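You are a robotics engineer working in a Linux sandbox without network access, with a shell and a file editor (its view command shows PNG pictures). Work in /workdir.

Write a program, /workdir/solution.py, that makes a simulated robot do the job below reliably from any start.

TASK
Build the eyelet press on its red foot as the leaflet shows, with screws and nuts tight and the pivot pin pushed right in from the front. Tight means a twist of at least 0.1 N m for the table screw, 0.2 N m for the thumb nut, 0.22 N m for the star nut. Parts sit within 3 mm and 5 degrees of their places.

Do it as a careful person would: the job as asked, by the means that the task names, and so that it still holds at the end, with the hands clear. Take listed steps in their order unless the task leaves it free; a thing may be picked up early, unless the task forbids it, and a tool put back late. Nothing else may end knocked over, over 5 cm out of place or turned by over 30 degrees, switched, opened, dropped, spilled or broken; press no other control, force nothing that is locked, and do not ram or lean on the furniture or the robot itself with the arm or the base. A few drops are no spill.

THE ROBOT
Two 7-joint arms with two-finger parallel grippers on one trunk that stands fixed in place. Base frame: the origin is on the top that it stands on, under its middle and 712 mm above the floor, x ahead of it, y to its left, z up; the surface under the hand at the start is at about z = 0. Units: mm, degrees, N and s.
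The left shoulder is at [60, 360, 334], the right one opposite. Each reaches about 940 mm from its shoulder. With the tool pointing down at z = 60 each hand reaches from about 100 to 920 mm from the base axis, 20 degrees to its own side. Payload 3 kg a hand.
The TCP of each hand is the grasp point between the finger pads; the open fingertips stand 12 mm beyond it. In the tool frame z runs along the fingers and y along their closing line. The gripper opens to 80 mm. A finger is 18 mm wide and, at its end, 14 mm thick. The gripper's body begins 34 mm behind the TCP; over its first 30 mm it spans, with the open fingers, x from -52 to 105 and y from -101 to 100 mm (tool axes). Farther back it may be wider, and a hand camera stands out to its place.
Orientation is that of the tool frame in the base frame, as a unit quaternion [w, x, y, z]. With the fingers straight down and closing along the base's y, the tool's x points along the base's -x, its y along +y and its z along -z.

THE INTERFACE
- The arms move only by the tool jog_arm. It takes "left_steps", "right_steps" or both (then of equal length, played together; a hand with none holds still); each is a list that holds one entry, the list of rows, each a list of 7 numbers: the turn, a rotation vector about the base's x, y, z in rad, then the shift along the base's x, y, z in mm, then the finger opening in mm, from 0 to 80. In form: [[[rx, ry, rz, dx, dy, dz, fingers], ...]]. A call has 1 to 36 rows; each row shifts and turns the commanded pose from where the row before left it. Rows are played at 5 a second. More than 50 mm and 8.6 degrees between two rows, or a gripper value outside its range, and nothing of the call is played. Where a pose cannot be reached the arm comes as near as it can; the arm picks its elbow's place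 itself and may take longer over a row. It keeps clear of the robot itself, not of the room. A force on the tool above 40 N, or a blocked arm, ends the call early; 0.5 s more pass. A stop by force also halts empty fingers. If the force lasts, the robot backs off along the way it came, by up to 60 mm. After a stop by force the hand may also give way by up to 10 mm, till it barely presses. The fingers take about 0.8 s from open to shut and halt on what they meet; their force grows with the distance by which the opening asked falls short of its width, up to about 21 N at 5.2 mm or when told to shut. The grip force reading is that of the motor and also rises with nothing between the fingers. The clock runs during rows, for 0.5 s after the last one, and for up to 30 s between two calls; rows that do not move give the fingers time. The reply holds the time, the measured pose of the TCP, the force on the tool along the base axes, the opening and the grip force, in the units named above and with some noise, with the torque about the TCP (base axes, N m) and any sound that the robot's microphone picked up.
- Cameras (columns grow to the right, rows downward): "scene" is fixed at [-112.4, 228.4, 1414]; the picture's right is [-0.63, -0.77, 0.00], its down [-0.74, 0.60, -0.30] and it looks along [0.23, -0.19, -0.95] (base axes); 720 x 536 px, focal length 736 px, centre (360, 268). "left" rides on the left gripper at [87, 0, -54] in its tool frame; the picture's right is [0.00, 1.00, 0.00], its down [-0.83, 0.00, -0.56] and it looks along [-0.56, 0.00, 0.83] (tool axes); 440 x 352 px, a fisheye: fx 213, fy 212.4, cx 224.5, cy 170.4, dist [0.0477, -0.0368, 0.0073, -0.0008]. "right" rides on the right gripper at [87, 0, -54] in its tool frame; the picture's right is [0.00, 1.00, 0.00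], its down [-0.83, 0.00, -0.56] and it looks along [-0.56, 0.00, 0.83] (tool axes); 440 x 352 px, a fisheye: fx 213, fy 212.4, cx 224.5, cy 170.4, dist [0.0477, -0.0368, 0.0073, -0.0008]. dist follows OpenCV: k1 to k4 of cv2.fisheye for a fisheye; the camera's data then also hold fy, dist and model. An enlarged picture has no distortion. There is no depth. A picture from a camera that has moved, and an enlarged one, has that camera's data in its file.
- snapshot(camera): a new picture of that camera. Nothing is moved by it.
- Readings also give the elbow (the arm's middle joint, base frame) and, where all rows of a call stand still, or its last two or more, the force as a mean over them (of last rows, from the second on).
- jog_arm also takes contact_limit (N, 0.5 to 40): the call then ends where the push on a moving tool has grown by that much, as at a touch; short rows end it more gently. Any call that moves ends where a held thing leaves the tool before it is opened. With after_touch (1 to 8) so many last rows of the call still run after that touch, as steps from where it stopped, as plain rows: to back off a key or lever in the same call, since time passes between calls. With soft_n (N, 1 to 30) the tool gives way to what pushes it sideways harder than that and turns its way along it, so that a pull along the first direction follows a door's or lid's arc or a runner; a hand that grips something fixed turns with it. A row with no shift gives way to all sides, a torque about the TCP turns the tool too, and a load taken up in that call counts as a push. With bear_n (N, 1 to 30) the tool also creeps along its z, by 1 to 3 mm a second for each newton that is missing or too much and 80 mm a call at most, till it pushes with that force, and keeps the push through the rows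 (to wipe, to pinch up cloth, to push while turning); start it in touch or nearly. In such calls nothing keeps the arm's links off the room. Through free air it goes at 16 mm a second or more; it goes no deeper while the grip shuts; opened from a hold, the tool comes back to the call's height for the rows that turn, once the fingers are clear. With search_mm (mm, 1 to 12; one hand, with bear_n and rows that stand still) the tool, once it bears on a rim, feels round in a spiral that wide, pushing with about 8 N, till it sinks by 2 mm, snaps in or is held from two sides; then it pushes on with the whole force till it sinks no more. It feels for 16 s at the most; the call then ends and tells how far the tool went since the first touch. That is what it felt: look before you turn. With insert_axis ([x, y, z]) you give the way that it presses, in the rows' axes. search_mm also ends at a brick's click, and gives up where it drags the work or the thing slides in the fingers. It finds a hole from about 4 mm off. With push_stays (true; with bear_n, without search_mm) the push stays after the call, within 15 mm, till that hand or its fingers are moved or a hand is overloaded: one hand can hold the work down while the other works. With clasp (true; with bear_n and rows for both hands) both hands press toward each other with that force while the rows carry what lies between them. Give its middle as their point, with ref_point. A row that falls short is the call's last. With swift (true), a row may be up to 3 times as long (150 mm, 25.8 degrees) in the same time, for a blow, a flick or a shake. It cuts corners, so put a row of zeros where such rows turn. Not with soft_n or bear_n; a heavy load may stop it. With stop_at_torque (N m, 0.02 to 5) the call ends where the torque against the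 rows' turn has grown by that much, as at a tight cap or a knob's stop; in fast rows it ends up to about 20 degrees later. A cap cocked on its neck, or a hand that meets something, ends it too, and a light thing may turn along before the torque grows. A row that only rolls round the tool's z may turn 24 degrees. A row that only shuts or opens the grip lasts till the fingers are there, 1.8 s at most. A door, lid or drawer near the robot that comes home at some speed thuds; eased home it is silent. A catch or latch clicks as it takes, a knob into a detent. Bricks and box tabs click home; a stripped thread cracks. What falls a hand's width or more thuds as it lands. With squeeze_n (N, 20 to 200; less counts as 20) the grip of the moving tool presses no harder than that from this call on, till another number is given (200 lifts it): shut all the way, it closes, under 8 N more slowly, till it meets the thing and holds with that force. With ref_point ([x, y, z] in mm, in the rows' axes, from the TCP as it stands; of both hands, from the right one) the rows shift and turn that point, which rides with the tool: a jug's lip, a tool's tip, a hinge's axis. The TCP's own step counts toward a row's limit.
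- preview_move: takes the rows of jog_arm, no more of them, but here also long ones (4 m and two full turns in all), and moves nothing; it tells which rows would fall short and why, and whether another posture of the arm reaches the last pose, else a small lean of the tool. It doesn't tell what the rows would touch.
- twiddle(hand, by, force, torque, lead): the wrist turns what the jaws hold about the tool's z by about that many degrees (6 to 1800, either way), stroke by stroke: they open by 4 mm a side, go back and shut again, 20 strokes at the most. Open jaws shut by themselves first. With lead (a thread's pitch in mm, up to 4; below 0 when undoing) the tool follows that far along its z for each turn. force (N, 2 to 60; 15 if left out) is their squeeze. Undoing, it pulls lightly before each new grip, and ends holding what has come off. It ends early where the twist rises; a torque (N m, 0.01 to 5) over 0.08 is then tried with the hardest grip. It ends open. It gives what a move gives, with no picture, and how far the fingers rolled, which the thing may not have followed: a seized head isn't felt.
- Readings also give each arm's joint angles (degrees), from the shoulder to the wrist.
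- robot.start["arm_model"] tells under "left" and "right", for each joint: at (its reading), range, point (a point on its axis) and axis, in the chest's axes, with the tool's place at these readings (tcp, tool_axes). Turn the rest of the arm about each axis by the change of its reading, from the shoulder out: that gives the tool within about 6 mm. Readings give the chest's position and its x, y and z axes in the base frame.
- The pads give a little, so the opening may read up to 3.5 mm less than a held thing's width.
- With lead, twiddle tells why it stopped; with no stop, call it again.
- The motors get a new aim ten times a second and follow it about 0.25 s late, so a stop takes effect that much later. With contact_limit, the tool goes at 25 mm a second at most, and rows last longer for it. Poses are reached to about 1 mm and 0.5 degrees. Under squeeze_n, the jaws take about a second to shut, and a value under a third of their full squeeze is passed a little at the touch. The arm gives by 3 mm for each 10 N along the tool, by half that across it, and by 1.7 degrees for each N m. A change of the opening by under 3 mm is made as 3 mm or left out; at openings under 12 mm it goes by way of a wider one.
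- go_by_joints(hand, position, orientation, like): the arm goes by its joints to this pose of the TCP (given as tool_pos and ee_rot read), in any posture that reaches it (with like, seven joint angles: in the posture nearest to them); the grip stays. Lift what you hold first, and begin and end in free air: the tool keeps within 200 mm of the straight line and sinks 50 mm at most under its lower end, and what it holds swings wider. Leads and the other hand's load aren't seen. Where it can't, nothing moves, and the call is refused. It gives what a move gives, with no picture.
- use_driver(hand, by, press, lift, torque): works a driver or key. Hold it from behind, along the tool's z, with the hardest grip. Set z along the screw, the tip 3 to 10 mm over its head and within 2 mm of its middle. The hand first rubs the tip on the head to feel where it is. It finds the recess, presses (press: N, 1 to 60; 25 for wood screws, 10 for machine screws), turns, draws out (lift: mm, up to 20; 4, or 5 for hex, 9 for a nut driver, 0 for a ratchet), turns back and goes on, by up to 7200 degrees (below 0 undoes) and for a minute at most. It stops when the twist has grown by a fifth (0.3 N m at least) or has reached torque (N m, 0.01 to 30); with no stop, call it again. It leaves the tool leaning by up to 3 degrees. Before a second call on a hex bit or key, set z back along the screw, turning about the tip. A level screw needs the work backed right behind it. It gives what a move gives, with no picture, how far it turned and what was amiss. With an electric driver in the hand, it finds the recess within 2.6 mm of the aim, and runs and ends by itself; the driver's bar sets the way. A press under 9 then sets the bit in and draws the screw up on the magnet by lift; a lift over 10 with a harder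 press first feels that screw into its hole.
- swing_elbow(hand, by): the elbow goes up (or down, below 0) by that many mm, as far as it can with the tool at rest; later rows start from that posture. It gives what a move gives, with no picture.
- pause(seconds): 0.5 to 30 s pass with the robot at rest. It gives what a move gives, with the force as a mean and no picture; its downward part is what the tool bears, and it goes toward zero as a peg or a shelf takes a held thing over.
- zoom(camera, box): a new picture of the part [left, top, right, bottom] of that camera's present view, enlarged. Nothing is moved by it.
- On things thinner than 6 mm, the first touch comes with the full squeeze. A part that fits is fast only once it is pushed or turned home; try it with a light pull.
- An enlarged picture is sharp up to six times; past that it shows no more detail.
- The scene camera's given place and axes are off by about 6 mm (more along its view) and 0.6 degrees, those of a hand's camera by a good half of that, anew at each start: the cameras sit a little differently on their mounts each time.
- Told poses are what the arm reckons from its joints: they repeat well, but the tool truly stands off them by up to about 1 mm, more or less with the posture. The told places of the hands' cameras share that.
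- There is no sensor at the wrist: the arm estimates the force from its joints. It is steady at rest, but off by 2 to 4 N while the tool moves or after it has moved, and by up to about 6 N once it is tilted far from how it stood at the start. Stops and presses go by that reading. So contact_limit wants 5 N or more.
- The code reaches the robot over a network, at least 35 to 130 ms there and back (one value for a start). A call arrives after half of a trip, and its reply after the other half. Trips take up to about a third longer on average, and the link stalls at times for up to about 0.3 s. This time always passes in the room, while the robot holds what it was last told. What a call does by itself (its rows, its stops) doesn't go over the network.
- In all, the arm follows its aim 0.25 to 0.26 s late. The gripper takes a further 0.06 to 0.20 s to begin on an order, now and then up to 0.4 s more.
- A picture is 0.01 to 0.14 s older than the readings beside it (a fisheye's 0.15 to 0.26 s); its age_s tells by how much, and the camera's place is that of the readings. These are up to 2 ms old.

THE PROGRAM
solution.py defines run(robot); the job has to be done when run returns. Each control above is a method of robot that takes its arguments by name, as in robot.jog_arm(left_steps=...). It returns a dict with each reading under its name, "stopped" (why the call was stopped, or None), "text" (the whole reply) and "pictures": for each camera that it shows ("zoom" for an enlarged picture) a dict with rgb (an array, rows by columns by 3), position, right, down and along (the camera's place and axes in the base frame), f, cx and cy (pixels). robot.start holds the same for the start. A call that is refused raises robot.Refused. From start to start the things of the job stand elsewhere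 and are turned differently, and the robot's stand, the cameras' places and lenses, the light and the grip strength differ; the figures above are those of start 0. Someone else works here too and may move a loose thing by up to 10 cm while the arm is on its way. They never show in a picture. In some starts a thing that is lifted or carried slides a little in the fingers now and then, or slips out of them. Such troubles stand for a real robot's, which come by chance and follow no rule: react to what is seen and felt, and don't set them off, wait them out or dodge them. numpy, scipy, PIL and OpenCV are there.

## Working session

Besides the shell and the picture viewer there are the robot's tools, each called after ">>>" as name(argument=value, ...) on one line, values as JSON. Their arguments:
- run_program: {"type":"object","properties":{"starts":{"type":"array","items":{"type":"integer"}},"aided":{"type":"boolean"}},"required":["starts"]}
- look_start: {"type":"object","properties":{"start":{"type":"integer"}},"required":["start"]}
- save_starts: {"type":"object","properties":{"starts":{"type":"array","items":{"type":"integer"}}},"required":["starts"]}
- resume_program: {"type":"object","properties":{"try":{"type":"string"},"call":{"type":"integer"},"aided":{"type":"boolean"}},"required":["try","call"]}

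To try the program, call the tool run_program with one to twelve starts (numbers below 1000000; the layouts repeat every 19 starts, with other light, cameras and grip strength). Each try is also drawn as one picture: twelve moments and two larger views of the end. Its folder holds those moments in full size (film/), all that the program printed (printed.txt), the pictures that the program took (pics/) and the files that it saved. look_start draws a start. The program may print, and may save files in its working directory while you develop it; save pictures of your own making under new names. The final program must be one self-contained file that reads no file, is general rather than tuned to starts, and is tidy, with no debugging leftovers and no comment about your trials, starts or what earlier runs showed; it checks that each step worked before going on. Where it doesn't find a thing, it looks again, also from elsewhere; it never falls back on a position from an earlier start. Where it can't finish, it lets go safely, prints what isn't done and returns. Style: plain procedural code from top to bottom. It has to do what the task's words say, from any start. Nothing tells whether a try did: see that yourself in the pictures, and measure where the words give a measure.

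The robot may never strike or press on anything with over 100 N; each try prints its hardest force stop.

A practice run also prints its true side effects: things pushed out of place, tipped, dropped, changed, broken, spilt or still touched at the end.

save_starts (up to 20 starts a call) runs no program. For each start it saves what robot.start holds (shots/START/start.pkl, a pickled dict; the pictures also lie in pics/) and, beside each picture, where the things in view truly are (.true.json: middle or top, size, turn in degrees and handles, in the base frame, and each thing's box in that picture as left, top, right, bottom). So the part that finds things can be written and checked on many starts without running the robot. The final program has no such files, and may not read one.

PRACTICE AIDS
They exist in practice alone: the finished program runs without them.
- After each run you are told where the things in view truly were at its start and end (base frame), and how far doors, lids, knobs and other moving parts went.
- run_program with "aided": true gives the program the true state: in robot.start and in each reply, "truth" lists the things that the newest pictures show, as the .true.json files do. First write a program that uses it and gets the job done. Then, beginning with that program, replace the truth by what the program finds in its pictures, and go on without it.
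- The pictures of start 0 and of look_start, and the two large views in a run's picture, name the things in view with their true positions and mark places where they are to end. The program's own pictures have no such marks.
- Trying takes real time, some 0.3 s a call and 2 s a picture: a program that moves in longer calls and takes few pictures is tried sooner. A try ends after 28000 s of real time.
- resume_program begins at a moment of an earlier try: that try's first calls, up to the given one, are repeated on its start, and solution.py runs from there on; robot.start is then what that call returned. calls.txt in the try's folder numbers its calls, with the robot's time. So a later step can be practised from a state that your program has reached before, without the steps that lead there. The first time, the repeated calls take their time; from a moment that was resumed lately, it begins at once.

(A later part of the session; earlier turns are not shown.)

```bash
cd /workdir/dev && cat fit.py see.py body.py io.py plan.py
```

```text
def project(view, points):
    """Pixels of points that are given in the camera's frame."""
    return points[..., :2] / np.maximum(points[..., 2:], 1.) * view['f'] + view['centre']


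def hidden(points, eye, planes):
    """Which points have a solid between them and the eye."""
    if not len(planes) or not len(points):
        return np.zeros(len(points), bool)
    start = planes[..., :3] @ points.T + planes[..., 3:]
    slope = (planes[..., :3] @ eye + planes[..., 3])[..., None] - start
    cut = -start / np.where(np.abs(slope) < 1e-9, 1e-9, slope)
    enter = np.where(slope <= -1e-9, cut, 0).max(1)
    leave = np.where(slope > -1e-9, cut, 1).min(1)
    return (leave > enter).any(0)


def in_sight(model, view, to_camera, blockers=None):
    """Indices of the model's edge samples that the picture shows; blockers are planes in the camera's frame."""
    eye = inv(to_camera)[:3, 3]
    ray = unit(eye - model['points'])
    one, two = dot(ray, model['face1']), dot(ray, model['face2'])
    seen = np.where(model['smooth'], one * two < 0, np.maximum(one, two) > .05)
    points = carry(to_camera, model['points'])
    pixels = project(view, points)
    seen &= (points[:, 2] > 20) & (pixels > 4).all(1) & (pixels < view['size'] - 4).all(1)
    seen &= np.abs(dot(ray, model['along'])) < .985
    index = np.flatnonzero(seen)
    index = index[~hidden(model['points'][index], eye, model['planes'])]
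    if blockers is not None:
        index = index[~hidden(points[index], np.zeros(3), blockers)]
    return index


def edge_profiles(model, view, to_camera, index, reach):
    """Pixels and normals of the samples, and the edge strength along each normal, a pixel a step."""
    pixels = project(view, carry(to_camera, model['points'][index]))
    ahead = project(view, carry(to_camera, model['points'][index] + .1 * model['along'][index]))
    along = unit(ahead - pixels)
    normal = along[:, ::-1] * [1, -1]
    line = pixels[:, None] - .5 + np.arange(-reach - 2, reach + 3)[:, None] * normal[:, None]
    colours = sum(cv2.remap(view['tone'], (line + s * along[:, None]).astype(np.float32), None, cv2.INTER_LINEAR,
                            borderMode=cv2.BORDER_REPLICATE) for s in (-2, 0, 2)) / 3
    return pixels, normal, np.linalg.norm(colours[:, 2:] - colours[:, :-2], axis=2) / view['grain']


def nearest_edges(strength, reach):
    """For each profile, the offset and the sureness of its likeliest edge."""
    left, mid, right = strength[:, :-2], strength[:, 1:-1], strength[:, 2:]
    offsets = np.arange(-reach, reach + 1)
    sure = np.where((mid >= left) & (mid > right), mid * mid / (mid * mid + 30), 0)
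    merit = sure * np.minimum(mid, 60) ** .3 / (1 + (1.5 * offsets / reach) ** 2)
    pick = np.arange(len(mid)), merit.argmax(1)
    shift = .5 * (left[pick] - right[pick]) / np.minimum(left[pick] - 2 * mid[pick] + right[pick], -1e-6)
    return offsets[pick[1]] + np.clip(shift, -.5, .5), sure[pick]


def fit(model, views, placed, spread, reaches):
    """The unknowns that lay the model's edges on the pictures' edges.

    placed(x) gives the model's pose in each view's camera frame; spread is how far each unknown may be from 0.
    """
    spread = np.array(spread, float)
    x = np.zeros(len(spread))
    for reach in reaches:
        matches = []
        for view, to_camera in zip(views, placed(x)):
            index = in_sight(model, view, to_camera, view.get('blockers'))
            if len(index) < 8:
                matches.append((np.zeros((0, 3)), np.zeros((0, 2)), np.zeros(0), np.zeros(0)))
                continue
            pixels, normal, strength = edge_profiles(model, view, to_camera, index, reach)
            offset, sure = nearest_edges(strength, reach)
            weight = model['weight'][index]
            matches.append((model['points'][index], normal, dot(normal, pixels) + offset, sure * weight / weight.mean()))

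        def misses(values):
            return np.concatenate([dot(m[1], project(view, carry(to_camera, m[0]))) - m[2]
                                   for m, view, to_camera in zip(matches, views, placed(values))])
        weight = np.concatenate([m[3] for m in matches])
        miss = misses(x)
        slopes = np.array([(misses(x + 1e-3 * e) - miss) * 1e3 for e in np.eye(len(x))]).T
        step = np.zeros(len(x))
        for scale in np.maximum(reach * np.array([.6, .4, .3, .2, .2]), .7):
            w = weight / (1 + ((miss + slopes @ step) / scale) ** 2) ** 2 / (9 + scale ** 2)
            step = -np.linalg.solve(slopes.T @ (slopes * w[:, None]) + np.diag(spread ** -2),
                                    slopes.T @ (w * miss) + x / spread ** 2)
        x = x + step
    return x
def camera_pose(picture):
    pose = frame(picture['position'])
    pose[:3, :3] = Rotation.from_matrix(np.array([picture[k] for k in ('right', 'down', 'along')]).T).as_matrix()
    return pose


def make_view(camera, picture):
    """A picture with what the searches and fits need of it."""
    tone = cv2.GaussianBlur(np.log(picture['rgb'].astype(np.float32) + 25), (0, 0), .9)
    pixels = tone[::4, ::4].reshape(-1, 3)
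    light = pixels.sum(1)
    white = np.median(pixels[(light >= np.quantile(light, .6)) & (light <= np.quantile(light, .95))], axis=0)
    grain = np.quantile(np.linalg.norm(tone[::3, 2:] - tone[::3, :-2], axis=2), .35)
    return dict(camera=camera, told=camera_pose(picture), f=picture['f'], centre=np.array([picture['cx'], picture['cy']]), tone=tone,
                size=np.array(tone.shape[1::-1]), white=white, grain=max(.003, float(grain)))


def eye_of(view):
    return view['told'] @ state['mount'][view['camera']]


def colours_of(view, pixels=None):
    """Lightness, warmth and redness against the picture's white."""
    tone = view['tone'] if pixels is None else view['tone'][pixels[:, 1], pixels[:, 0]]
    return (tone - view['white']) @ np.float32([[1 / 3, 1, .5], [1 / 3, 0, -1], [1 / 3, -1, .5]])


def colour_match(name, colours):
    low, high = np.float32(COLOURS[name.rstrip('12')]).T
    off = np.maximum(np.maximum(low - colours, colours - high), 0) / np.float32([.25, .12, .1])
    return np.exp(-.5 * dot(off, off))


def edge_maps(view, spread):
    """How clearly each pixel lies near an edge that runs in each of eight directions."""
    dx, dy = (cv2.Sobel(view['tone'], cv2.CV_32F, *order) / (4 * view['grain']) for order in ((1, 0), (0, 1)))
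    xx, yy, xy = dot(dx, dx), dot(dy, dy), dot(dx, dy)
    power = xx + yy
    ridge = power / (power + 60) * (power > .6 * cv2.dilate(power, np.ones((5, 5))))
    double = np.arctan2(2 * xy, xx - yy)
    disk = cv2.getStructuringElement(cv2.MORPH_ELLIPSE, (2 * spread + 1,) * 2)
    maps = [cv2.dilate(ridge * np.clip(2.5 * np.cos(double - np.float32(k * np.pi / 4)) - 1.3, 0, 1), disk) for k in range(8)]
    return {kind: m - .7 * cv2.blur(m, (12 * spread + 1,) * 2) for kind, m in enumerate(maps)}


def unbounded(view):
    return dict(view, size=view['size'] + 4000, centre=view['centre'] + 2000)


def suggest(view, half, wanted, step):
    """For each (name, resting pose, yaws), the likeliest poses within a square of the top round the view's aim."""
    eye, centre, reach, count = eye_of(view), view['aim'] * [1, 1, 0], 75, int(half / step)
    to_camera, size = inv(eye), 2 * count + 1
    maps = edge_maps(view, int(max(1, round(.75 * step * view['f'] / carry(to_camera, centre)[2]))))
    lens = np.array([[view['f'], 0, view['centre'][0] - .5], [0, view['f'], view['centre'][1] - .5], [0, 0, 1]])
    corner, colours, layers, found = centre - np.array([1, 1, 0]) * (count + reach) * step, colours_of(view), {}, []

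    def tally(kinds, points):
        levels = np.round(points[:, 2] / (5 * step)) * 5 * step
        points = points + (points - eye[:3, 3]) * ((levels - points[:, 2]) / (points[:, 2] - eye[2, 3]))[:, None]
        offsets = np.clip(np.round((points - centre)[:, :2] / step).astype(int) + reach, 0, 2 * reach)
        total = np.zeros((size, size), np.float32)
        for kind, level, (i, j) in zip(kinds, levels.tolist(), offsets.tolist()):
            if (kind, level) not in layers:
                warp = lens @ (to_camera @ np.array([[step, 0, 0, 0], [0, step, 0, 0], [*corner[:2], level, 1]]).T)[:3]
                layers[kind, level] = cv2.warpPerspective(maps[kind], warp, (size + 2 * reach,) * 2,
                                                          flags=cv2.WARP_INVERSE_MAP | cv2.INTER_LINEAR)
            total += layers[kind, level][j:j + size, i:i + size]
        return total / len(points)
    for name, rest, yaws in wanted:
        model = model_of(name)
        maps[name] = cv2.blur(colour_match(name, colours), (3, 3))
        centred = frame(-ball_round(carry(rest, model['skin']))[:3] * [1, 1, 0]) @ rest
        probes = model['patch'][np.linspace(0, len(model['patch']) - 1, 10).astype(int)]
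        best, best_yaw = np.zeros((2, size, size), np.float32)
        for yaw in yaws:
            pose = frame(centre, yaw) @ centred
            tint = np.minimum(1, 1.5 * tally([name] * 10, carry(pose, probes)))
            if tint.max() < .7:
                continue
            index = in_sight(model, unbounded(view), to_camera @ pose)
            if len(index) < 12:
                continue
            total = np.cumsum(model['weight'][index])
            index = index[np.searchsorted(total, (np.arange(72) + .5) / 72 * total[-1])]
            points = model['points'][index]
            along = np.subtract(*project(view, carry(to_camera @ pose, [points + model['along'][index], points])))
            kinds = np.round(np.arctan2(-along[:, 0], along[:, 1]) * 8 / np.pi).astype(int) % 8
            votes = tint * tally(kinds.tolist(), carry(pose, points))
            best_yaw[votes > best] = yaw
            best = np.maximum(best, votes)
        peaks = np.argwhere((best == cv2.dilate(best, np.ones((11, 11)))) & (best > max(.14, .75 * best.max())))
        for j, i in sorted(peaks, key=lambda peak: -best[tuple(peak)])[:3]:
            found.append((best[j, i], name, frame(centre + (np.array([i, j, count]) - count) * step, best_yaw[j, i]) @ centred))
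    return found


def evidence(name, pose, view):
    """How well a picture bears out the thing at this pose, from 0 to 1, and the share of it that is in sight."""
    model, to_camera = model_of(name), inv(eye_of(view)) @ pose
    index = in_sight(model, view, to_camera, view['blockers'])
    patch = carry(to_camera, model['patch'])
    pixels = project(view, patch[~hidden(patch, np.zeros(3), view['blockers'])]).astype(int)
    pixels = pixels[(pixels >= 0).all(1) & (pixels < view['size']).all(1)]
    if len(index) < 12 or len(pixels) < 12:
        return 0., 0.
    weight = model['weight'][index]
    _, normal, strength = edge_profiles(model, view, to_camera, index, 8)
    peaks = np.where(strength > .8 * cv2.dilate(strength, np.ones((1, 5))), strength ** 2 / (strength ** 2 + 30), 0)
    hits = cv2.dilate(peaks, np.ones((1, 3)))
    support = hits[:, 9] - .5 * hits[:, [1, 3, 15, 17]].mean(1)
    overall = weight @ support / weight.sum()
    facing = weight * (disc(2, sides=8)[:4] @ normal.T) ** 8 / weight.sum()
    weakest = ((facing @ support + .02 * overall) / (facing.sum(1) + .02)).min()
    colour = np.median(colours_of(view, pixels), axis=0)
    share = weight.sum() / model['weight'][in_sight(model, unbounded(view), to_camera)].sum()
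    return max(0., overall + weakest) / 2 * colour_match(name, colour), share
def hand_boxes(opening):
    """The left half of a hand as boxes (low and high corners) in the tool frame: three of a finger, then the rest."""
    y = opening / 2
    return np.array([[[-10, y, -8], [10, y + 14, 12]], [[-10.5, y, -18], [10.5, y + 21, -8]],
                     [[-10.5, y, -34], [10.5, y + 27, -18]], [[-21, -102, -100], [21, 102, -33.3]],
                     [[-52, -17, -80], [-20, 17, -44]], [[20, -7, -100], [78, 7, -70]], [[75, -15, -85], [107, 15, -47]],
                     [[-44, -44, -160], [44, 44, -100]]])


def hand_balls(opening):
    y = opening / 2
    return np.array([*[[0, side * (y + 8), 2, 15] for side in (1, -1)], *[[0, side * (y + 13), -20, 20] for side in (1, -1)],
                     *[[0, place, height, 29] for place in (-82, -50, -17, 17, 50, 82) for height in (-53, -82)],
                     [-36, 0, -62, 28], [50, 0, -86, 20], [91, 0, -66, 28], [0, 0, -125, 52]])


def carry_balls(poses, balls):
    placed = np.tile(np.asarray(balls, float), (len(poses), 1, 1))
    placed[..., :3] = placed[..., :3] @ poses[:, :3, :3].transpose(0, 2, 1) + poses[:, None, :3, 3]
    return placed


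def arm_balls(hand, joints):
    """Tool poses, and balls (x, y, z, radius) that cover the links from the shoulder to the wrist."""
    poses, s = forward(hand, joints)
    shoulder, z = SHOULDER[hand] + 0 * s['top'], poses[:, :3, 2]
    balls = [(shoulder + way * s['axis2'], 66) for way in (-68, 0, 68)]
    balls += [(shoulder + way * s['upper'], 64) for way in (70, 140, 210, 270)]
    balls += [(s['elbow'] + way * s['axis4'], 64) for way in (-52, 0, 52)]
    balls += [(s['root'] + way * s['fore'] + aside * s['axis6'], radius) for way, aside, radius in
              ((60, 0, 64), (125, 5, 62), (190, 35, 56), (255, 66, 46), (320, 76, 46), (384, 76, 56), (384, 0, 58))]
    balls += [(s['knuckle'] + way * z, 54) for way in (-35, 10, 55)]
    return poses, np.stack([np.c_[centre, np.full(len(z), radius)] for centre, radius in balls], 1)


STAND = np.array([*[[19 - .222 * z, 0, z, 28] for z in range(130, 800, 30)], *[[-130, y, 860, 90] for y in (-50, 50)],
                  [0, 0, 5, 50], [0, 0, 55, 36], *[[x, 0, 100, 36] for x in (-100, -65, -30, 5, 40)],
                  *[[60 + x, side * 360, z, radius] for side in (1, -1) for x, z, radius in
                    ((0, 30, 80), (-70, 45, 94), (0, 110, 68), (0, 180, 66), (0, 250, 68))]])


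def robot_balls(hand, joints, opening=80):
    poses, links = arm_balls(hand, joints)
    return np.r_[links[0], carry_balls(poses, hand_balls(opening))[0]]
FLIP = np.diag([-1., 1, -1, 1])
STILL = [0.] * 6


def ask(control, **arguments):
    reply = getattr(state['robot'], control)(**arguments)
    state['reading'].update(reply)
    return reply


def read(hand, what):
    return np.array(state['reading'][f'{hand}_{what}'], float)


def tool(hand):
    pose = np.eye(4)
    pose[:3, :3] = Rotation.from_quat(np.roll(read(hand, 'ee_rot'), -1)).as_matrix()
    pose[:3, 3] = read(hand, 'tool_pos')
    return pose


def raised(pose, height):
    return frame((0, 0, height)) @ pose


def difference(pose, target):
    """The turn (rad) and shift from one pose to another, as in a row."""
    return np.r_[Rotation.from_matrix(target[:3, :3] @ pose[:3, :3].T).as_rotvec(), target[:3, 3] - pose[:3, 3]]


def jog(hand, rows, **options):
    """Plays rows; those without an opening keep the last one. Gives the reason of a stop, if any."""
    full = []
    for row in rows:
        state['opening'][hand] = row[6] if len(row) > 6 else state['opening'][hand]
        full.append([float(value) for value in (*row[:6], state['opening'][hand])])
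    for first in range(0, len(full), 36):
        stopped = ask('jog_arm', **{hand + '_steps': [full[first:first + 36]]}, **options)['stopped']
        if stopped:
            return stopped
    return None


def glide(hand, target, step=25., rest=0, **options):
    """Moves the tool along a straight line."""
    change = difference(tool(hand), target)
    count = int(np.ceil(max(np.linalg.norm(change[3:]) / step, np.linalg.norm(change[:3]) / .12, 1)))
    return jog(hand, [change / count] * count + [STILL] * rest, **options)


def line_up(hand, target, within=.25):
    """Corrects the tool's pose in free air till it is at the target."""
    for _ in range(6):
        miss = difference(tool(hand), target)
        if np.linalg.norm(miss[3:] * [1, 1, .5]) < within and np.linalg.norm(miss[:3]) < .004:
            return
        if glide(hand, target, 4, rest=2, contact_limit=8):
            raise Trouble('the hand met something while lining up')


def set_fingers(hand, opening):
    if opening != state['opening'][hand]:
        jog(hand, [[*STILL, opening]] * 3)
BACK_WALL, SIDE_WALL_FROM_FAN, LEAST_SIDE_ROOM = 695., 440., 590.


def model_of(name):
    return MODELS[name.rstrip('12')]


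def points_of(things):
    return np.concatenate([np.zeros((0, 3))] + [carry(pose, model_of(name)['skin']) for name, pose in things.items()])


def thinned(points, gap):
    return points[np.unique(np.round(points / gap) @ [1, 1e3, 1e6], return_index=True)[1]]


def surroundings(things, others, floor=0.):
    """What an arm keeps clear of: things, walls, a level below it, the stand and the given balls of the other arm."""
    side = state['things']['fan'][1, 3] + SIDE_WALL_FROM_FAN if 'fan' in state['things'] else LEAST_SIDE_ROOM
    points = points_of(things)
    return dict(points=points, tree=cKDTree(np.r_[thinned(points, 6), [[0, 0, -1e3]]], leafsize=32), side=side,
                floor=floor, others=np.r_[STAND, others])


def other_arm(hand):
    return robot_balls(OTHER[hand], read(OTHER[hand], 'joint angles'))


def ball_gaps(these, those):
    """Least gap between each row's balls and the others."""
    squares = (dot(these[..., :3], these[..., :3])[..., None] + dot(those[..., :3], those[..., :3])[..., None, :]
               - 2 * these[..., :3] @ np.swapaxes(those[..., :3], -1, -2))
    return (np.sqrt(np.maximum(squares, 0)) - these[..., 3:] - those[..., None, :, 3]).min((-1, -2))


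def room_gaps(balls, around):
    x, y, z, radius = np.moveaxis(balls, -1, 0)
    nearest = around['tree'].query(balls[..., :3], distance_upper_bound=105)[0]
    return (np.min([nearest, BACK_WALL - x, around['side'] - y, z - around['floor']], axis=0) - radius).min(-1)


def clearance(hand, joints, around, carried=None):
    """The free space round the arm in each posture; the hand and its load count if their balls are given."""
    poses, links = arm_balls(hand, joints)
    grip = carry_balls(poses, hand_balls(60) if carried is None else carried)
    outer = np.concatenate([links[:, 7:], grip], 1)
    return np.min([room_gaps(links[:, 7:] if carried is None else outer, around), ball_gaps(outer, around['others']),
                   ball_gaps(outer[:, 9:], links[:, :6]), np.full(len(poses), 40)], axis=0)


def carried_balls(hand):
    balls = hand_balls(float(read(hand, 'width')))
    if hand in state['held']:
        name, hold = state['held'][hand]
        points = thinned(carry(hold, model_of(name)['skin']), 12)
        balls = np.r_[balls, np.c_[points, np.full(len(points), 8)]]
    return balls


def hand_gap(pose, opening, points):
    """The free space between the hand and the points or the top."""
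    boxes = hand_boxes(opening)
    local = (points - pose[:3, 3]) @ pose[:3, :3]
    local = local[(np.abs(local - [25, 0, -65]) < [100, 120, 100]).all(1)]
    local[:, 1] = np.abs(local[:, 1])
    slope = np.array([pose[2, 0], -abs(pose[2, 1]), pose[2, 2]])
    gap = min(15., pose[2, 3] + (boxes * slope).min(1).sum(1).min() + 2)
    for low, high in boxes if len(local) else ():
        outside = np.maximum(np.maximum(low - local, local - high), 0)
        gap = min(gap, np.sqrt(dot(outside, outside).min()))
    return gap


def awkwardness(hand, joints):
    level = np.abs(forward(hand, joints)[1]['axis4'][:, 2])
    return 12 * level ** 2 + (joints[:, 2] / 60) ** 2 + (np.maximum(0, 22 - joint_room(joints)) / 6) ** 2


def posture_for(hand, poses, around, carried=None, near=None):
    """The cost and the joint angles (at the first pose) of the best posture that follows the poses freely."""
    chain = inverse(hand, poses[0])
    if not len(chain):
        return np.inf, None
    cost = awkwardness(hand, chain) + (0 if near is None else np.abs(chain - near).max(1) / 60)
    keep = np.argsort(cost)[:24:2]
    first = chain = chain[keep]
    cost, gap = cost[keep], clearance(hand, first, around, carried)
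    worst = np.zeros(len(first))
    for pose in poses[1:]:
        options = inverse(hand, pose)
        if not len(options):
            return np.inf, None
        jumps = np.linalg.norm(chain[:, None] - options, axis=2)
        chain = options[jumps.argmin(1)]
        worst = np.maximum(worst, awkwardness(hand, chain) + np.maximum(0, jumps.min(1) - 50) / 5)
        gap = np.minimum(gap, clearance(hand, chain, around))
    cost = np.where(gap > 10, cost + worst + ((40 - gap) / 12) ** 2, np.inf)
    return cost.min(), first[cost.argmin()]


def route(hand, goal, around):
    """Postures from the present one to the goal with free straight ways between them."""
    start, carried, chance = read(hand, 'joint angles'), carried_balls(hand), state['chance']
    ends = clearance(hand, np.array([start, goal]), around, carried)
    nodes = np.array([start, goal])
    for spread in (0, 10, 20, 35, 50):
        extra = start + chance.uniform(-.1, 1.1, (8 * spread, 1)).clip(0, 1) * (goal - start)
        extra = extra + spread * (chance.normal(size=extra.shape) * [1, .6, .6, .8, .6, .8, 1] - [0, .5, 0, .3, 0, 0, 0])
        extra = extra[joint_room(extra) > 6]
        if len(extra):
            nodes = np.r_[nodes[:2], extra[clearance(hand, extra, around, carried) > 32]]
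        lengths = np.linalg.norm((nodes[:, None] - nodes) * [1, 1, 1, 1, .5, .5, .3], axis=2) + 15
        free = set()
        for _ in range(120):
            before = dijkstra(lengths, indices=1, return_predecessors=True)[1]
            if before[0] < 0:
                break
            order = [0]
            while order[-1] != 1:
                order.append(before[order[-1]])
            for a, b in zip(order, order[1:]):
                if (a, b) not in free:
                    way = between(nodes[a], nodes[b], 4)
                    need = np.min([np.full(len(way), 22), *[gap - 3 + .3 * np.linalg.norm(way - end, axis=1)
                                                           for gap, end in zip(ends, (start, goal))]], axis=0)
                    if (clearance(hand, way, around, carried) < need).any():
                        lengths[a, b] = lengths[b, a] = 0
                        break
                    free.add((a, b))
            else:
                return nodes[order[1:]]
    raise Trouble(f'no free way for the {hand} arm')


def travel(hand, goal, floor=100.):
    """Takes the arm through free air to a posture."""
    around = surroundings(state['things'], other_arm(hand), floor)
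    for attempt in range(4):
        try:
            for stop in route(hand, goal, around):
                start = read(hand, 'joint angles')
                count = int(np.ceil((np.abs(stop - start) / [45, 45, 50, 50, 70, 70, 150]).max() * (1 + attempt)))
                for joints in np.linspace(start, stop, count + 1)[1:]:
                    pose = forward(hand, joints)[0][0]
                    turn = np.roll(Rotation.from_matrix(pose[:3, :3]).as_quat(), 1)
                    if ask('go_by_joints', hand=hand, position=pose[:3, 3].tolist(), orientation=turn.tolist(),
                           like=joints.tolist())['stopped']:
                        raise Trouble(f'the {hand} arm was stopped on its way')
            return
        except state['robot'].Refused:
            continue
    raise Trouble(f'the {hand} arm refuses to move')


def rests(hand):
    """Postures in which an arm waits, high and folded."""
    around = surroundings(state['things'], np.zeros((0, 4)))
    options = np.array([[-turn, -30, 0, 115, 0, 95, 0] for turn in (45, 80, 0, -30)], float)
    return options[clearance(hand, options, around, hand_balls(80)) > 30]
```

```bash
cd /workdir/dev && cat find.py survey.py debug.py t1.py offl.py data.py offsee.py; cat ../tmp/t.py; ls ../runs/017_start0 ../runs/015_start19 ../shots/0 ../start0/pics ../pics
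```

```text
CORNERS = unit(np.array([[x, y, z] for x in (-1, 0, 1) for y in (-1, 0, 1) for z in (-1, 0, 1) if 0 < x * x + y * y + z * z < 3.]))


def robot_solids(camera):
    """The planes and bounding balls of the robot's parts, as things that hide."""
    balls, planes = [STAND], []
    for hand in HANDS:
        opening = float(read(hand, 'width'))
        balls.append(robot_balls(hand, read(hand, 'joint angles'), opening)[:17 if hand == camera else None])
    balls = np.concatenate(balls)
    planes = np.dstack([np.tile(CORNERS, (len(balls), 1, 1)), -balls[:, :3] @ CORNERS.T - balls[:, 3:]])
    if camera in HANDS:
        boxes = hand_boxes(float(read(camera, 'width')))
        for low, high in np.r_[boxes[:4], boxes[:3] * [1, -1, 1]]:
            middle, half = (low + high) / 2, np.abs(high - low) / 2 + .7
            planes = np.r_[planes, [np.c_[CORNERS, -CORNERS @ middle - np.abs(CORNERS) @ half] @ inv(tool(camera))]]
            balls = np.r_[balls, [[*carry(tool(camera), middle), np.linalg.norm(half)]]]
    return planes, balls


def look(camera, point, radius):
    """An enlarged picture of a point's surroundings, or None if the camera doesn't have it in view."""
    lens = state['lens'][camera]
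    local = carry(inv((tool(camera) if camera in HANDS else np.eye(4)) @ lens['place'] @ state['mount'][camera]), point)
    off = np.arctan2(np.hypot(*local[:2]), local[2])
    if off > 1.2:
        return None
    if lens.get('model') == 'fisheye':
        bent, distance = off * (1 + np.dot(lens['dist'], off ** np.arange(2, 9, 2))), np.linalg.norm(local)
    else:
        bent, distance = np.tan(off), local[2]
    pixel = lens['f'] * bent * unit(local[:2]) + [lens['cx'], lens['cy']]
    size, half = np.array(lens['rgb'].shape[1::-1]), lens['f'] * min(.8, radius / distance)
    if (pixel < 8 - .5 * half).any() or (pixel > size - 8 + .5 * half).any():
        return None
    box = np.r_[np.maximum(pixel - half, 0), np.minimum(pixel + half, size)]
    try:
        view = make_view(camera, ask('zoom', camera=camera, box=box.tolist())['pictures']['zoom'])
    except state['robot'].Refused:
        return None
    return dict(view, aim=np.array(point, float), robot=robot_solids(camera))


def all_things():
    return {**state['things'], **{name: tool(hand) @ hold for hand, (name, hold) in state['held'].items()}}


def screened(view, name, pose, things):
    """The view, with the solids that may hide this thing in it."""
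    planes, balls = ([part] for part in view['robot'])
    for other, place in things.items():
        if other != name:
            planes.append(model_of(other)['planes'] @ inv(place))
            balls.append(carry_balls(place[None], model_of(other)['balls'])[0])
    planes, balls, eye = np.concatenate(planes), np.concatenate(balls), eye_of(view)
    own = ball_round(carry(pose, model_of(name)['skin']))
    sight, offsets = own[:3] - eye[:3, 3], balls[:, :3] - eye[:3, 3]
    share = np.clip(offsets @ sight / (sight @ sight), 0, 1)
    near = np.linalg.norm(offsets - share[:, None] * sight, axis=1) < balls[:, 3] + share * own[3]
    near &= (balls[:, 2] < 700) | (np.linalg.norm(offsets, axis=1) > balls[:, 3] + 70)
    return dict(view, blockers=planes[near] @ eye)


def settle(name, pose, views, spread, reaches, slack=0., things=None):
    """Fits a thing's pose to the views, within a spread (sideways, height, tilt, yaw) and a slack for each camera place."""
    views = [screened(view, name, pose, all_things() if things is None else things) for view in views]
    middle = frame(ball_round(carry(pose, model_of(name)['skin']))[:3])
    stops = np.unique([np.round(view['told'][:3, 3]) for view in views], axis=0, return_inverse=True)[1].ravel()
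    cameras = [inv(eye_of(view)) for view in views]

    def places(x):
        moved = middle @ nudge(x[:6]) @ inv(middle) @ pose
        return moved, [nudge([*x[6 + 3 * stop:9 + 3 * stop], 0, 0, 0]) @ moved for stop in stops]
    x = fit(model_of(name), views, lambda x: [camera @ place for camera, place in zip(cameras, places(x)[1])],
            np.r_[np.array(spread)[[0, 0, 1, 2, 2, 3]], np.full(3 * stops.max() + 3, slack + .01)], reaches)
    moved, seen = places(x)
    score, share = np.array([evidence(name, place, view) for place, view in zip(seen, views)]).T
    weight = np.where(share > .2, share ** 2, 0)
    return moved, score @ weight / (weight.sum() + .05), weight.sum()


def best_views(pose, views, name):
    """From each camera place, the picture that has the thing nearest its middle."""
    middle, chosen = ball_round(carry(pose, model_of(name)['skin']))[:3], {}
    for view in sorted(views, key=lambda view: -np.linalg.norm(view['aim'] - middle)):
        pixel = project(view, carry(inv(eye_of(view)), middle))
        if (pixel > 0).all() and (pixel < view['size']).all():
            chosen[tuple(np.round(view['told'][:3, 3]))] = view
    return list(chosen.values())


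def overlap(name, pose, things):
    """Whether the thing would lie inside one of the others."""
    for other, place in things.items():
        for a, b, relative in ((name, other, inv(place) @ pose), (other, name, inv(pose) @ place)):
            planes = model_of(b)['planes']
            inside = ((planes[..., :3] @ carry(relative, model_of(a)['patch']).T + planes[..., 3:]).max(1) < 1).any(0)
            if other not in (name, 'tray') and inside.mean() > .4:
                return True
    return False


def find(names, views, half, poses=UPRIGHT, step=2., slack=1.5):
    """Searches the views for the named things and notes those that it finds. Gives the names of the others."""
    wanted = [(name, *resting) for name in names for resting in poses.get(name.rstrip('12'), [])]
    guesses = sorted([(*guess, view) for view in views for guess in suggest(view, half, wanted, step)], key=lambda g: -g[0])
    known = {name: pose for name, pose in all_things().items() if name not in names}
    rated = []
    for name in names:
        spread, checked, tried = (2 * step, 4, 2 if name in ('lever', 'driver') else .01, 4), [], []
        for _, _, pose, view in [guess for guess in guesses if guess[1] == name][:40]:
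            if pose[0, 3] < BACK_WALL and not overlap(name, pose, known):
                pose, score, sight = settle(name, pose, [view], (step, .1, .01, 3), (5, 3), 0, known)
                checked.append((score * min(1, 2 * sight), pose))
        for _, pose in sorted(checked, key=lambda entry: -entry[0]):
            seen = best_views(pose, views, name)
            if seen and len(tried) < 4 and not any(alike(pose, other, 12, 20) for other in tried):
                tried.append(pose)
                pose, score, sight = settle(name, pose, seen, spread, (10, 6, 4, 2), slack, known)
                rated.append((score * (.9 + .1 * min(sight, 2)), name, pose))
    missing = list(names)
    for score, name, pose in sorted(rated, key=lambda entry: -entry[0]):
        if name in missing and score > SURE.get(name, .4) and not overlap(name, pose, known):
            state['things'][name] = known[name] = pose
            missing.remove(name)
    state['rated'] = rated
    return missing


def alike(pose, other, distance, angle):
    change = difference(pose, other)
    return np.linalg.norm(change[3:]) < distance and np.degrees(np.linalg.norm(change[:3])) < angle
LOOSE = ['tray', 'driver', 'table', 'anvil', 'guide', 'thumb', 'tube', 'arm', 'spring', 'collar', 'star', 'lever']
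TRAY_PLACES = dict(screw1=frame((-73.2, 52, 8)), screw2=frame((-30, 52, 8)), ram=frame((72.1, 52, 8)), pin=frame((69.75, -56, 20)))
CELLS = [np.array([x, y, 0.]) for x in (110, 330, 550) for y in range(-770, 700, 220)]
HIGH = 425.


def begin(robot):
    state.update(robot=robot, reading=dict(robot.start), things={}, held={}, lens={}, mount={}, homes={}, placed=[],
                 opening=dict(left=80., right=80.), chance=np.random.default_rng(0))
    for camera in (*HANDS, 'scene'):
        picture = ask('snapshot', camera=camera)['pictures'][camera]
        place = inv(tool(camera) if camera in HANDS else np.eye(4)) @ camera_pose(picture)
        state['lens'][camera], state['mount'][camera] = dict(picture, place=place), np.eye(4)
    for hand in HANDS:
        glide(hand, raised(tool(hand), 520 - tool(hand)[2, 3]))


def visit(hand, pose, floor=100.):
    """Takes the tool to a pose in free air, if it can get there."""
    around = surroundings(state['things'], other_arm(hand), floor)
    joints = posture_for(hand, [pose], around, carried_balls(hand), read(hand, 'joint angles'))[1]
    if joints is None or clearance(hand, joints[None], around, carried_balls(hand))[0] < 15:
        return False
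    travel(hand, joints, floor)
    jog(hand, [STILL] * 2)
    return True


def park(hand, floor=100.):
    options = rests(hand)
    if np.abs(options - read(hand, 'joint angles')).max(1).min() > 12:
        travel(hand, options[0], floor)


def overview(camera):
    """Pictures of the top from where the camera is: close ones for the parts and wide ones for the tall things."""
    eye = ((tool(camera) if camera in HANDS else np.eye(4)) @ state['lens'][camera]['place'])[:3, 3]
    close = [look(camera, cell, 185) for cell in CELLS if np.linalg.norm((cell - eye)[:2]) < .8 * eye[2]]
    wide = [look(camera, (480, y, 130), 400) for y in (-150, 300)]
    return [view for view in close if view], [view for view in wide if view]


def survey(turn=0):
    """Pictures of the whole top from high above; each turn takes them from other places."""
    floor = 100. if 'fan' in state['things'] and 'leaflet' in state['things'] else HIGH
    taken = []
    for hand in HANDS:
        park(hand, floor)
    taken.append(overview('scene'))
    for hand, places in (('left', (290, 20)), ('right', (-190, -480))):
        for y in places:
            x, tilt = ((340, 20), (250, 12), (430, 28))[turn % 3]
            if visit(hand, frame((x, y + (0, -90, 90)[turn % 3], 520), 0, tilt) @ FLIP, floor):
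                taken.append(overview(hand))
        park(hand, floor)
    return sum((close for close, _ in taken), []), sum((wide for _, wide in taken), [])


def calibrate(camera, views, loose):
    """Fits the camera's mount, and within the given looseness the foot's place, to pictures of the foot."""
    foot, mount, sightings = state['things']['foot'], state['mount'][camera], []
    for view in views:
        middle = dict(view, aim=carry(foot, (50, 0, 0)))
        guesses = suggest(middle, 36, [('foot', LEVEL, yaw_of(foot) + np.array([-2, 0, 2]))], 1.5)
        if guesses:
            pose, score, _ = settle('foot', max(guesses, key=lambda guess: guess[0])[2], [view], (4, 6, .6, 3), (12, 8, 5, 3))
            if score > .3:
                sightings.append((screened(view, 'foot', pose, all_things()), inv(eye_of(view)) @ pose))
    if len(sightings) < .6 * len(views) or not sightings:
        return False
    views = [view for view, _ in sightings]
    spread = np.r_[6, 6, 8, .6, .6, .6, loose, loose, loose / 3]

    def placed(x):
        return [inv(view['told'] @ mount @ nudge(x[:6])) @ foot @ nudge([x[6], x[7], 0, 0, 0, x[8]]) for view in views]

    def misses(x):
        marks = [[0, -40, 20], [0, 40, 20], [117, 0, 20], [117, 0, 100]]
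        return np.r_[np.ravel([carry(a, marks) - carry(b, marks) for a, (_, b) in zip(placed(x), sightings)]), x / spread]
    x = least_squares(misses, np.zeros(9), loss='soft_l1').x
    x += fit(MODELS['foot'], views, lambda more: placed(x + more), spread / 2, (8, 5, 4, 3, 2, 2))
    state['mount'][camera], state['things']['foot'] = mount @ nudge(x[:6]), foot @ nudge([x[6], x[7], 0, 0, 0, x[8]])
    return True


def calibrate_hand(hand):
    park(OTHER[hand])
    views, foot = [], state['things']['foot']
    for turn, height in ((0, 170), (90, 250), (180, 170), (270, 250)):
        for more, higher in ((0, 0), (30, 0), (-30, 0), (0, 90), (45, 90), (-45, 90)):
            if visit(hand, foot @ frame((40, -10, height + higher), turn + more) @ FLIP):
                views += [look(hand, carry(foot, (x, 0, 20)), 75) for x in (0, 100)]
                break
    views = [view for view in views if view]
    if len(views) < 4 or not calibrate(hand, views, 8):
        raise Trouble(f'the {hand} camera could not be set by the foot')


def take_stock():
    """Finds everything on the top and sets the cameras by the foot."""
    close, wide, missing = [], [], ['foot', 'leaflet', 'fan']
    for turn in range(3):
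        if missing:
            more_close, more_wide = survey(turn)
            close, wide = close + more_close, wide + more_wide
            missing = (find([name for name in missing if name == 'foot'], more_close, 120, slack=7)
                       + find([name for name in missing if name != 'foot'], wide, 330, step=6, slack=7))
    if missing:
        raise Trouble('not found: ' + ', '.join(missing))
    state['things']['foot'][2, 3] = 0
    for hand in HANDS:
        calibrate_hand(hand)
    if not calibrate('scene', best_views(state['things']['foot'], [view for view in close if view['camera'] == 'scene'], 'foot'), .01):
        close = [view for view in close if view['camera'] != 'scene']
    for name in ('leaflet', 'fan'):
        state['things'][name] = settle(name, state['things'][name], wide, (10, .1, .01, 3), (8, 5, 3, 2), 1.5)[0]
    missing = find(LOOSE, close, 120)
    for turn in (1, 2):
        if missing:
            missing = find(missing, survey(turn)[0], 120)
    if missing:
        raise Trouble('not found: ' + ', '.join(missing))
    state['things'].update({name: state['things']['tray'] @ place for name, place in TRAY_PLACES.items()})


# ---- development only ----
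import pickle, time, functools, traceback
np.set_printoptions(precision=2, suppress=True, linewidth=170)
LOG = open('log.txt', 'w'); VIEWS = []; T0 = time.time(); CALLS = [0]
def log(*a): print('[%d %.0fs]' % (CALLS[0], state.get('reading', {}).get('clock', 0)), *a, file=LOG, flush=True)
def pp(T): return '(%.1f %.1f %.1f | %.1f %.1f %.1f)' % (*T[:3, 3], *Rotation.from_matrix(T[:3, :3]).as_euler('ZYX', degrees=True))
def short(a):
    if isinstance(a, np.ndarray): return pp(a) if a.shape == (4, 4) else str(a) if a.size < 9 else '<arr>'
    if isinstance(a, (list, tuple)): return '[' + ' '.join(short(x) for x in a) + ']' if len(a) < 9 else '<%d>' % len(a)
    if isinstance(a, dict): return '<view>' if 'tone' in a else '{' + ' '.join(f'{k}={short(v)}' for k, v in a.items()) + '}' if len(a) < 9 and 'tree' not in a else '<dict>'
    return '%.2f' % a if isinstance(a, float) else str(a)
def traced(*names):
    for n in names:
        def wrap(f):
            @functools.wraps(f)
            def g(*a, **k):
                t = time.process_time()
                try: r = f(*a, **k)
                except Exception as e: log(f.__name__, *map(short, a), 'RAISED', repr(e)); raise
                log(f.__name__, *map(short, a), short(k) if k else '', '->', short(r), 'cpu %.1f' % (time.process_time() - t)); return r
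            return g
        globals()[n] = wrap(globals()[n])
_ask, _make_view, _look = ask, make_view, look
def ask(control, **k):
    try: r = _ask(control, **k)
    except state['robot'].Refused as e: log('REFUSED', control, str(e)[:200]); raise
    CALLS[0] += 1
    if r.get('stopped'): log('stopped', control, r['stopped'][:150])
    return r
def make_view(camera, picture): return dict(_make_view(camera, picture), rgb=picture['rgb'])
def look(*a):
    v = _look(*a)
    if v:
        v['n'] = len(VIEWS); w = {k: x for k, x in v.items() if k not in ('tone', 'rgb')}
        VIEWS.append(dict(w, jpg=cv2.imencode('.webp', v['rgb'], [cv2.IMWRITE_WEBP_QUALITY, 97])[1], call=CALLS[0]))
    return v
def snapshot_state():
    s = {k: v for k, v in state.items() if k not in ('robot', 'reading', 'lens')}
    s['lens'] = {c: {k: v for k, v in l.items() if k != 'rgb'} | dict(shape=l['rgb'].shape) for c, l in state['lens'].items()}
    return pickle.loads(pickle.dumps(s))
MARKS = []
def mark(tag): MARKS.append((tag, CALLS[0], snapshot_state())); log('MARK', tag)
def finish():
    mark('end'); pickle.dump(dict(views=VIEWS, marks=MARKS), open('dump.pkl', 'wb'))
    log('real %.0f cpu %.0f' % (time.time() - T0, time.process_time()))
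traced('find', 'calibrate', 'visit', 'park')
def run(robot):
    try:
        begin(robot); take_stock()
    except Exception: log(traceback.format_exc()); print('FAILED')
    for n, T in state['things'].items(): log(n, pp(T))
    for n, T in state['mount'].items(): log(n, pp(T))
    finish()
# offline: loads all final modules; restore(run, mark) sets state from a dump
import pickle,time,sys,glob,os
for f in 'head geo kin mod parts fit see body io plan find survey grasp job'.split():
    if os.path.exists(f'/workdir/dev/{f}.py'): exec(compile(open(f'/workdir/dev/{f}.py').read(),f+'.py','exec'))
np.set_printoptions(precision=2,suppress=True,linewidth=170)
def pp(T): return '(%.1f %.1f %.1f | %.1f %.1f %.1f)' % (*T[:3, 3], *Rotation.from_matrix(T[:3, :3]).as_euler('ZYX', degrees=True))
def dumpof(run): return pickle.load(open(glob.glob(f'/workdir/runs/*{run}/dump.pkl')[-1] if '_' not in str(run) else f'/workdir/runs/{run}/dump.pkl','rb'))
def restore(d,mark=-1):
    m=d['marks'][mark] if isinstance(mark,int) else [x for x in d['marks'] if x[0]==mark][-1]
    state.clear();state.update(pickle.loads(pickle.dumps(m[2])));state.setdefault('reading',{})
def vw(w):
    rgb=cv2.imdecode(w['jpg'],1);t=w['told']
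    v=make_view(w['camera'],dict(rgb=rgb,position=t[:3,3],right=t[:3,0],down=t[:3,1],along=t[:3,2],f=w['f'],cx=w['centre'][0],cy=w['centre'][1]))
    return dict(w,tone=v['tone'],rgb=rgb)
def overlay(v,items=(),k=1,things=None):
    im=cv2.resize((255*(v['rgb']/255.)**.7).astype(np.uint8)[:,:,::-1],None,fx=k,fy=k,interpolation=cv2.INTER_CUBIC)
    for n,T in items:
        w=screened(v,n,T,things if things is not None else dict(items));m=model_of(n);to=inv(eye_of(v))@T
        for u in project(v,carry(to,m['points'][in_sight(m,w,to,w['blockers'])])): cv2.circle(im,tuple(int(a) for a in (u*k-.5)*16),10,(0,255,0),-1,cv2.LINE_AA,4)
    cv2.putText(im,'%s %s'%(v['camera'],v.get('n')),(im.shape[1]//2-40,14),0,.5,(255,0,255),1)
    return im
def sheet(ims,out='tmp/a.png',cols=4,size=440):
    ims=[cv2.resize(i[:,(i.shape[1]-i.shape[0])//2:][:,:i.shape[0]],(size,size),interpolation=cv2.INTER_AREA) for i in ims]
    while len(ims)%cols: ims.append(ims[0]*0)
    cv2.imwrite(out,np.vstack([np.hstack(ims[i:i+cols]) for i in range(0,len(ims),cols)]))
import pickle,glob
def load(L):
    s=L+19
    d=pickle.load(open(glob.glob(f'/workdir/runs/01[56]_start{s}/shots.pkl')[0],'rb'))
    tr={}
    for t in d['truth']:
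        for o in (t or []):
            tr[(o['name'],tuple(o['centre']))]=o
    d['things']=list(tr.values())
    return d
exec(open('/workdir/dev/off.py').read())
for f in ('parts','see'): exec(open(f'/workdir/dev/{f}.py').read())
sys.path.insert(0,'/workdir/dev')
from data import load
state=dict(mount={k:np.eye(4) for k in ('left','right','scene')})
NAMES={'clamp collar':'collar','table screw':'screw','press ram':'ram','press table':'table','spacer tube':'tube','eyelet anvil':'anvil','star nut':'star','pivot pin':'pin','press arm':'arm','press lever':'lever','thumb nut':'thumb','return spring':'spring','edge guide':'guide'}
def true_pose(o):
    n=NAMES[o['name']];sk=MODELS[n]['skin'];c=(sk.min(0)+sk.max(0))/2
    return frame(o['centre'],o['yaw'],-1.3 if n=='lever' else 0)@frame(-c)
def mkview(p):
    v=make_view(p.get('hand','scene'),p);v['rgb']=p['rgb'];v['tag']=p.get('tag');return v
def overlay(v,items,k=1):
    im=None
    for n,T in items: im=draw(MODELS[n],v,inv(eye_of(v))@T,im,k=k)
    return im if im is not None else v['rgb'][:,:,::-1].copy()
exec(open('dev/offl.py').read())
for r in sys.argv[1:]:
    d=dumpof(r);restore(d);V=[vw(w) for w in d['views']];close=[v for v in V if v['aim'][2]==0];wide=[v for v in V if v['aim'][2]==130]
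    def rep():
        for n in dict.fromkeys(x[1] for x in state['rated']):
            R=sorted([x for x in state['rated'] if x[1]==n],key=lambda x:-x[0])
            print('  ',n,pp(R[0][2]),' '.join('%.2f'%x[0]+('*' if np.linalg.norm(x[2][:3,3]-R[0][2][:3,3])<10 else '') for x in R))
    state['things']={};t=time.time();print(find(['foot'],close,120,slack=7),time.time()-t);rep()
    print(find(['leaflet','fan'],wide,330,step=6,slack=7));rep()
    state['things']['foot'][2,3]=0;state['mount']={c:np.eye(4) for c in state['mount']}
    for c in HANDS:
        vs=[v for v in V if v['camera']==c and abs(v['aim'][2]-19)<3];print(calibrate(c,vs,8),pp(state['mount'][c]),pp(state['things']['foot']))
        print('   ',*[(settle('foot',state['things']['foot'],vs[i:i+2],(2,2,.01,1),(4,3,2))[0]-state['things']['foot'])[:3,3] for i in range(0,8,2)])
    print(calibrate('scene',best_views(state['things']['foot'],[v for v in close if v['camera']=='scene'],'foot'),.01),pp(state['mount']['scene']))
    t=time.time();print(find(LOOSE,close,120),time.time()-t);rep()
../pics:

../runs/015_start19:
calls.txt
film.png
printed.txt
shots.pkl
solution.py

../runs/017_start0:
calls.txt
dump.pkl
film.png
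log.txt
printed.txt
solution.py

../shots/0:
pics
start.pkl

../start0/pics:
000_left.json
000_left.png
000_right.json
000_right.png
000_scene.json
000_scene.png
```

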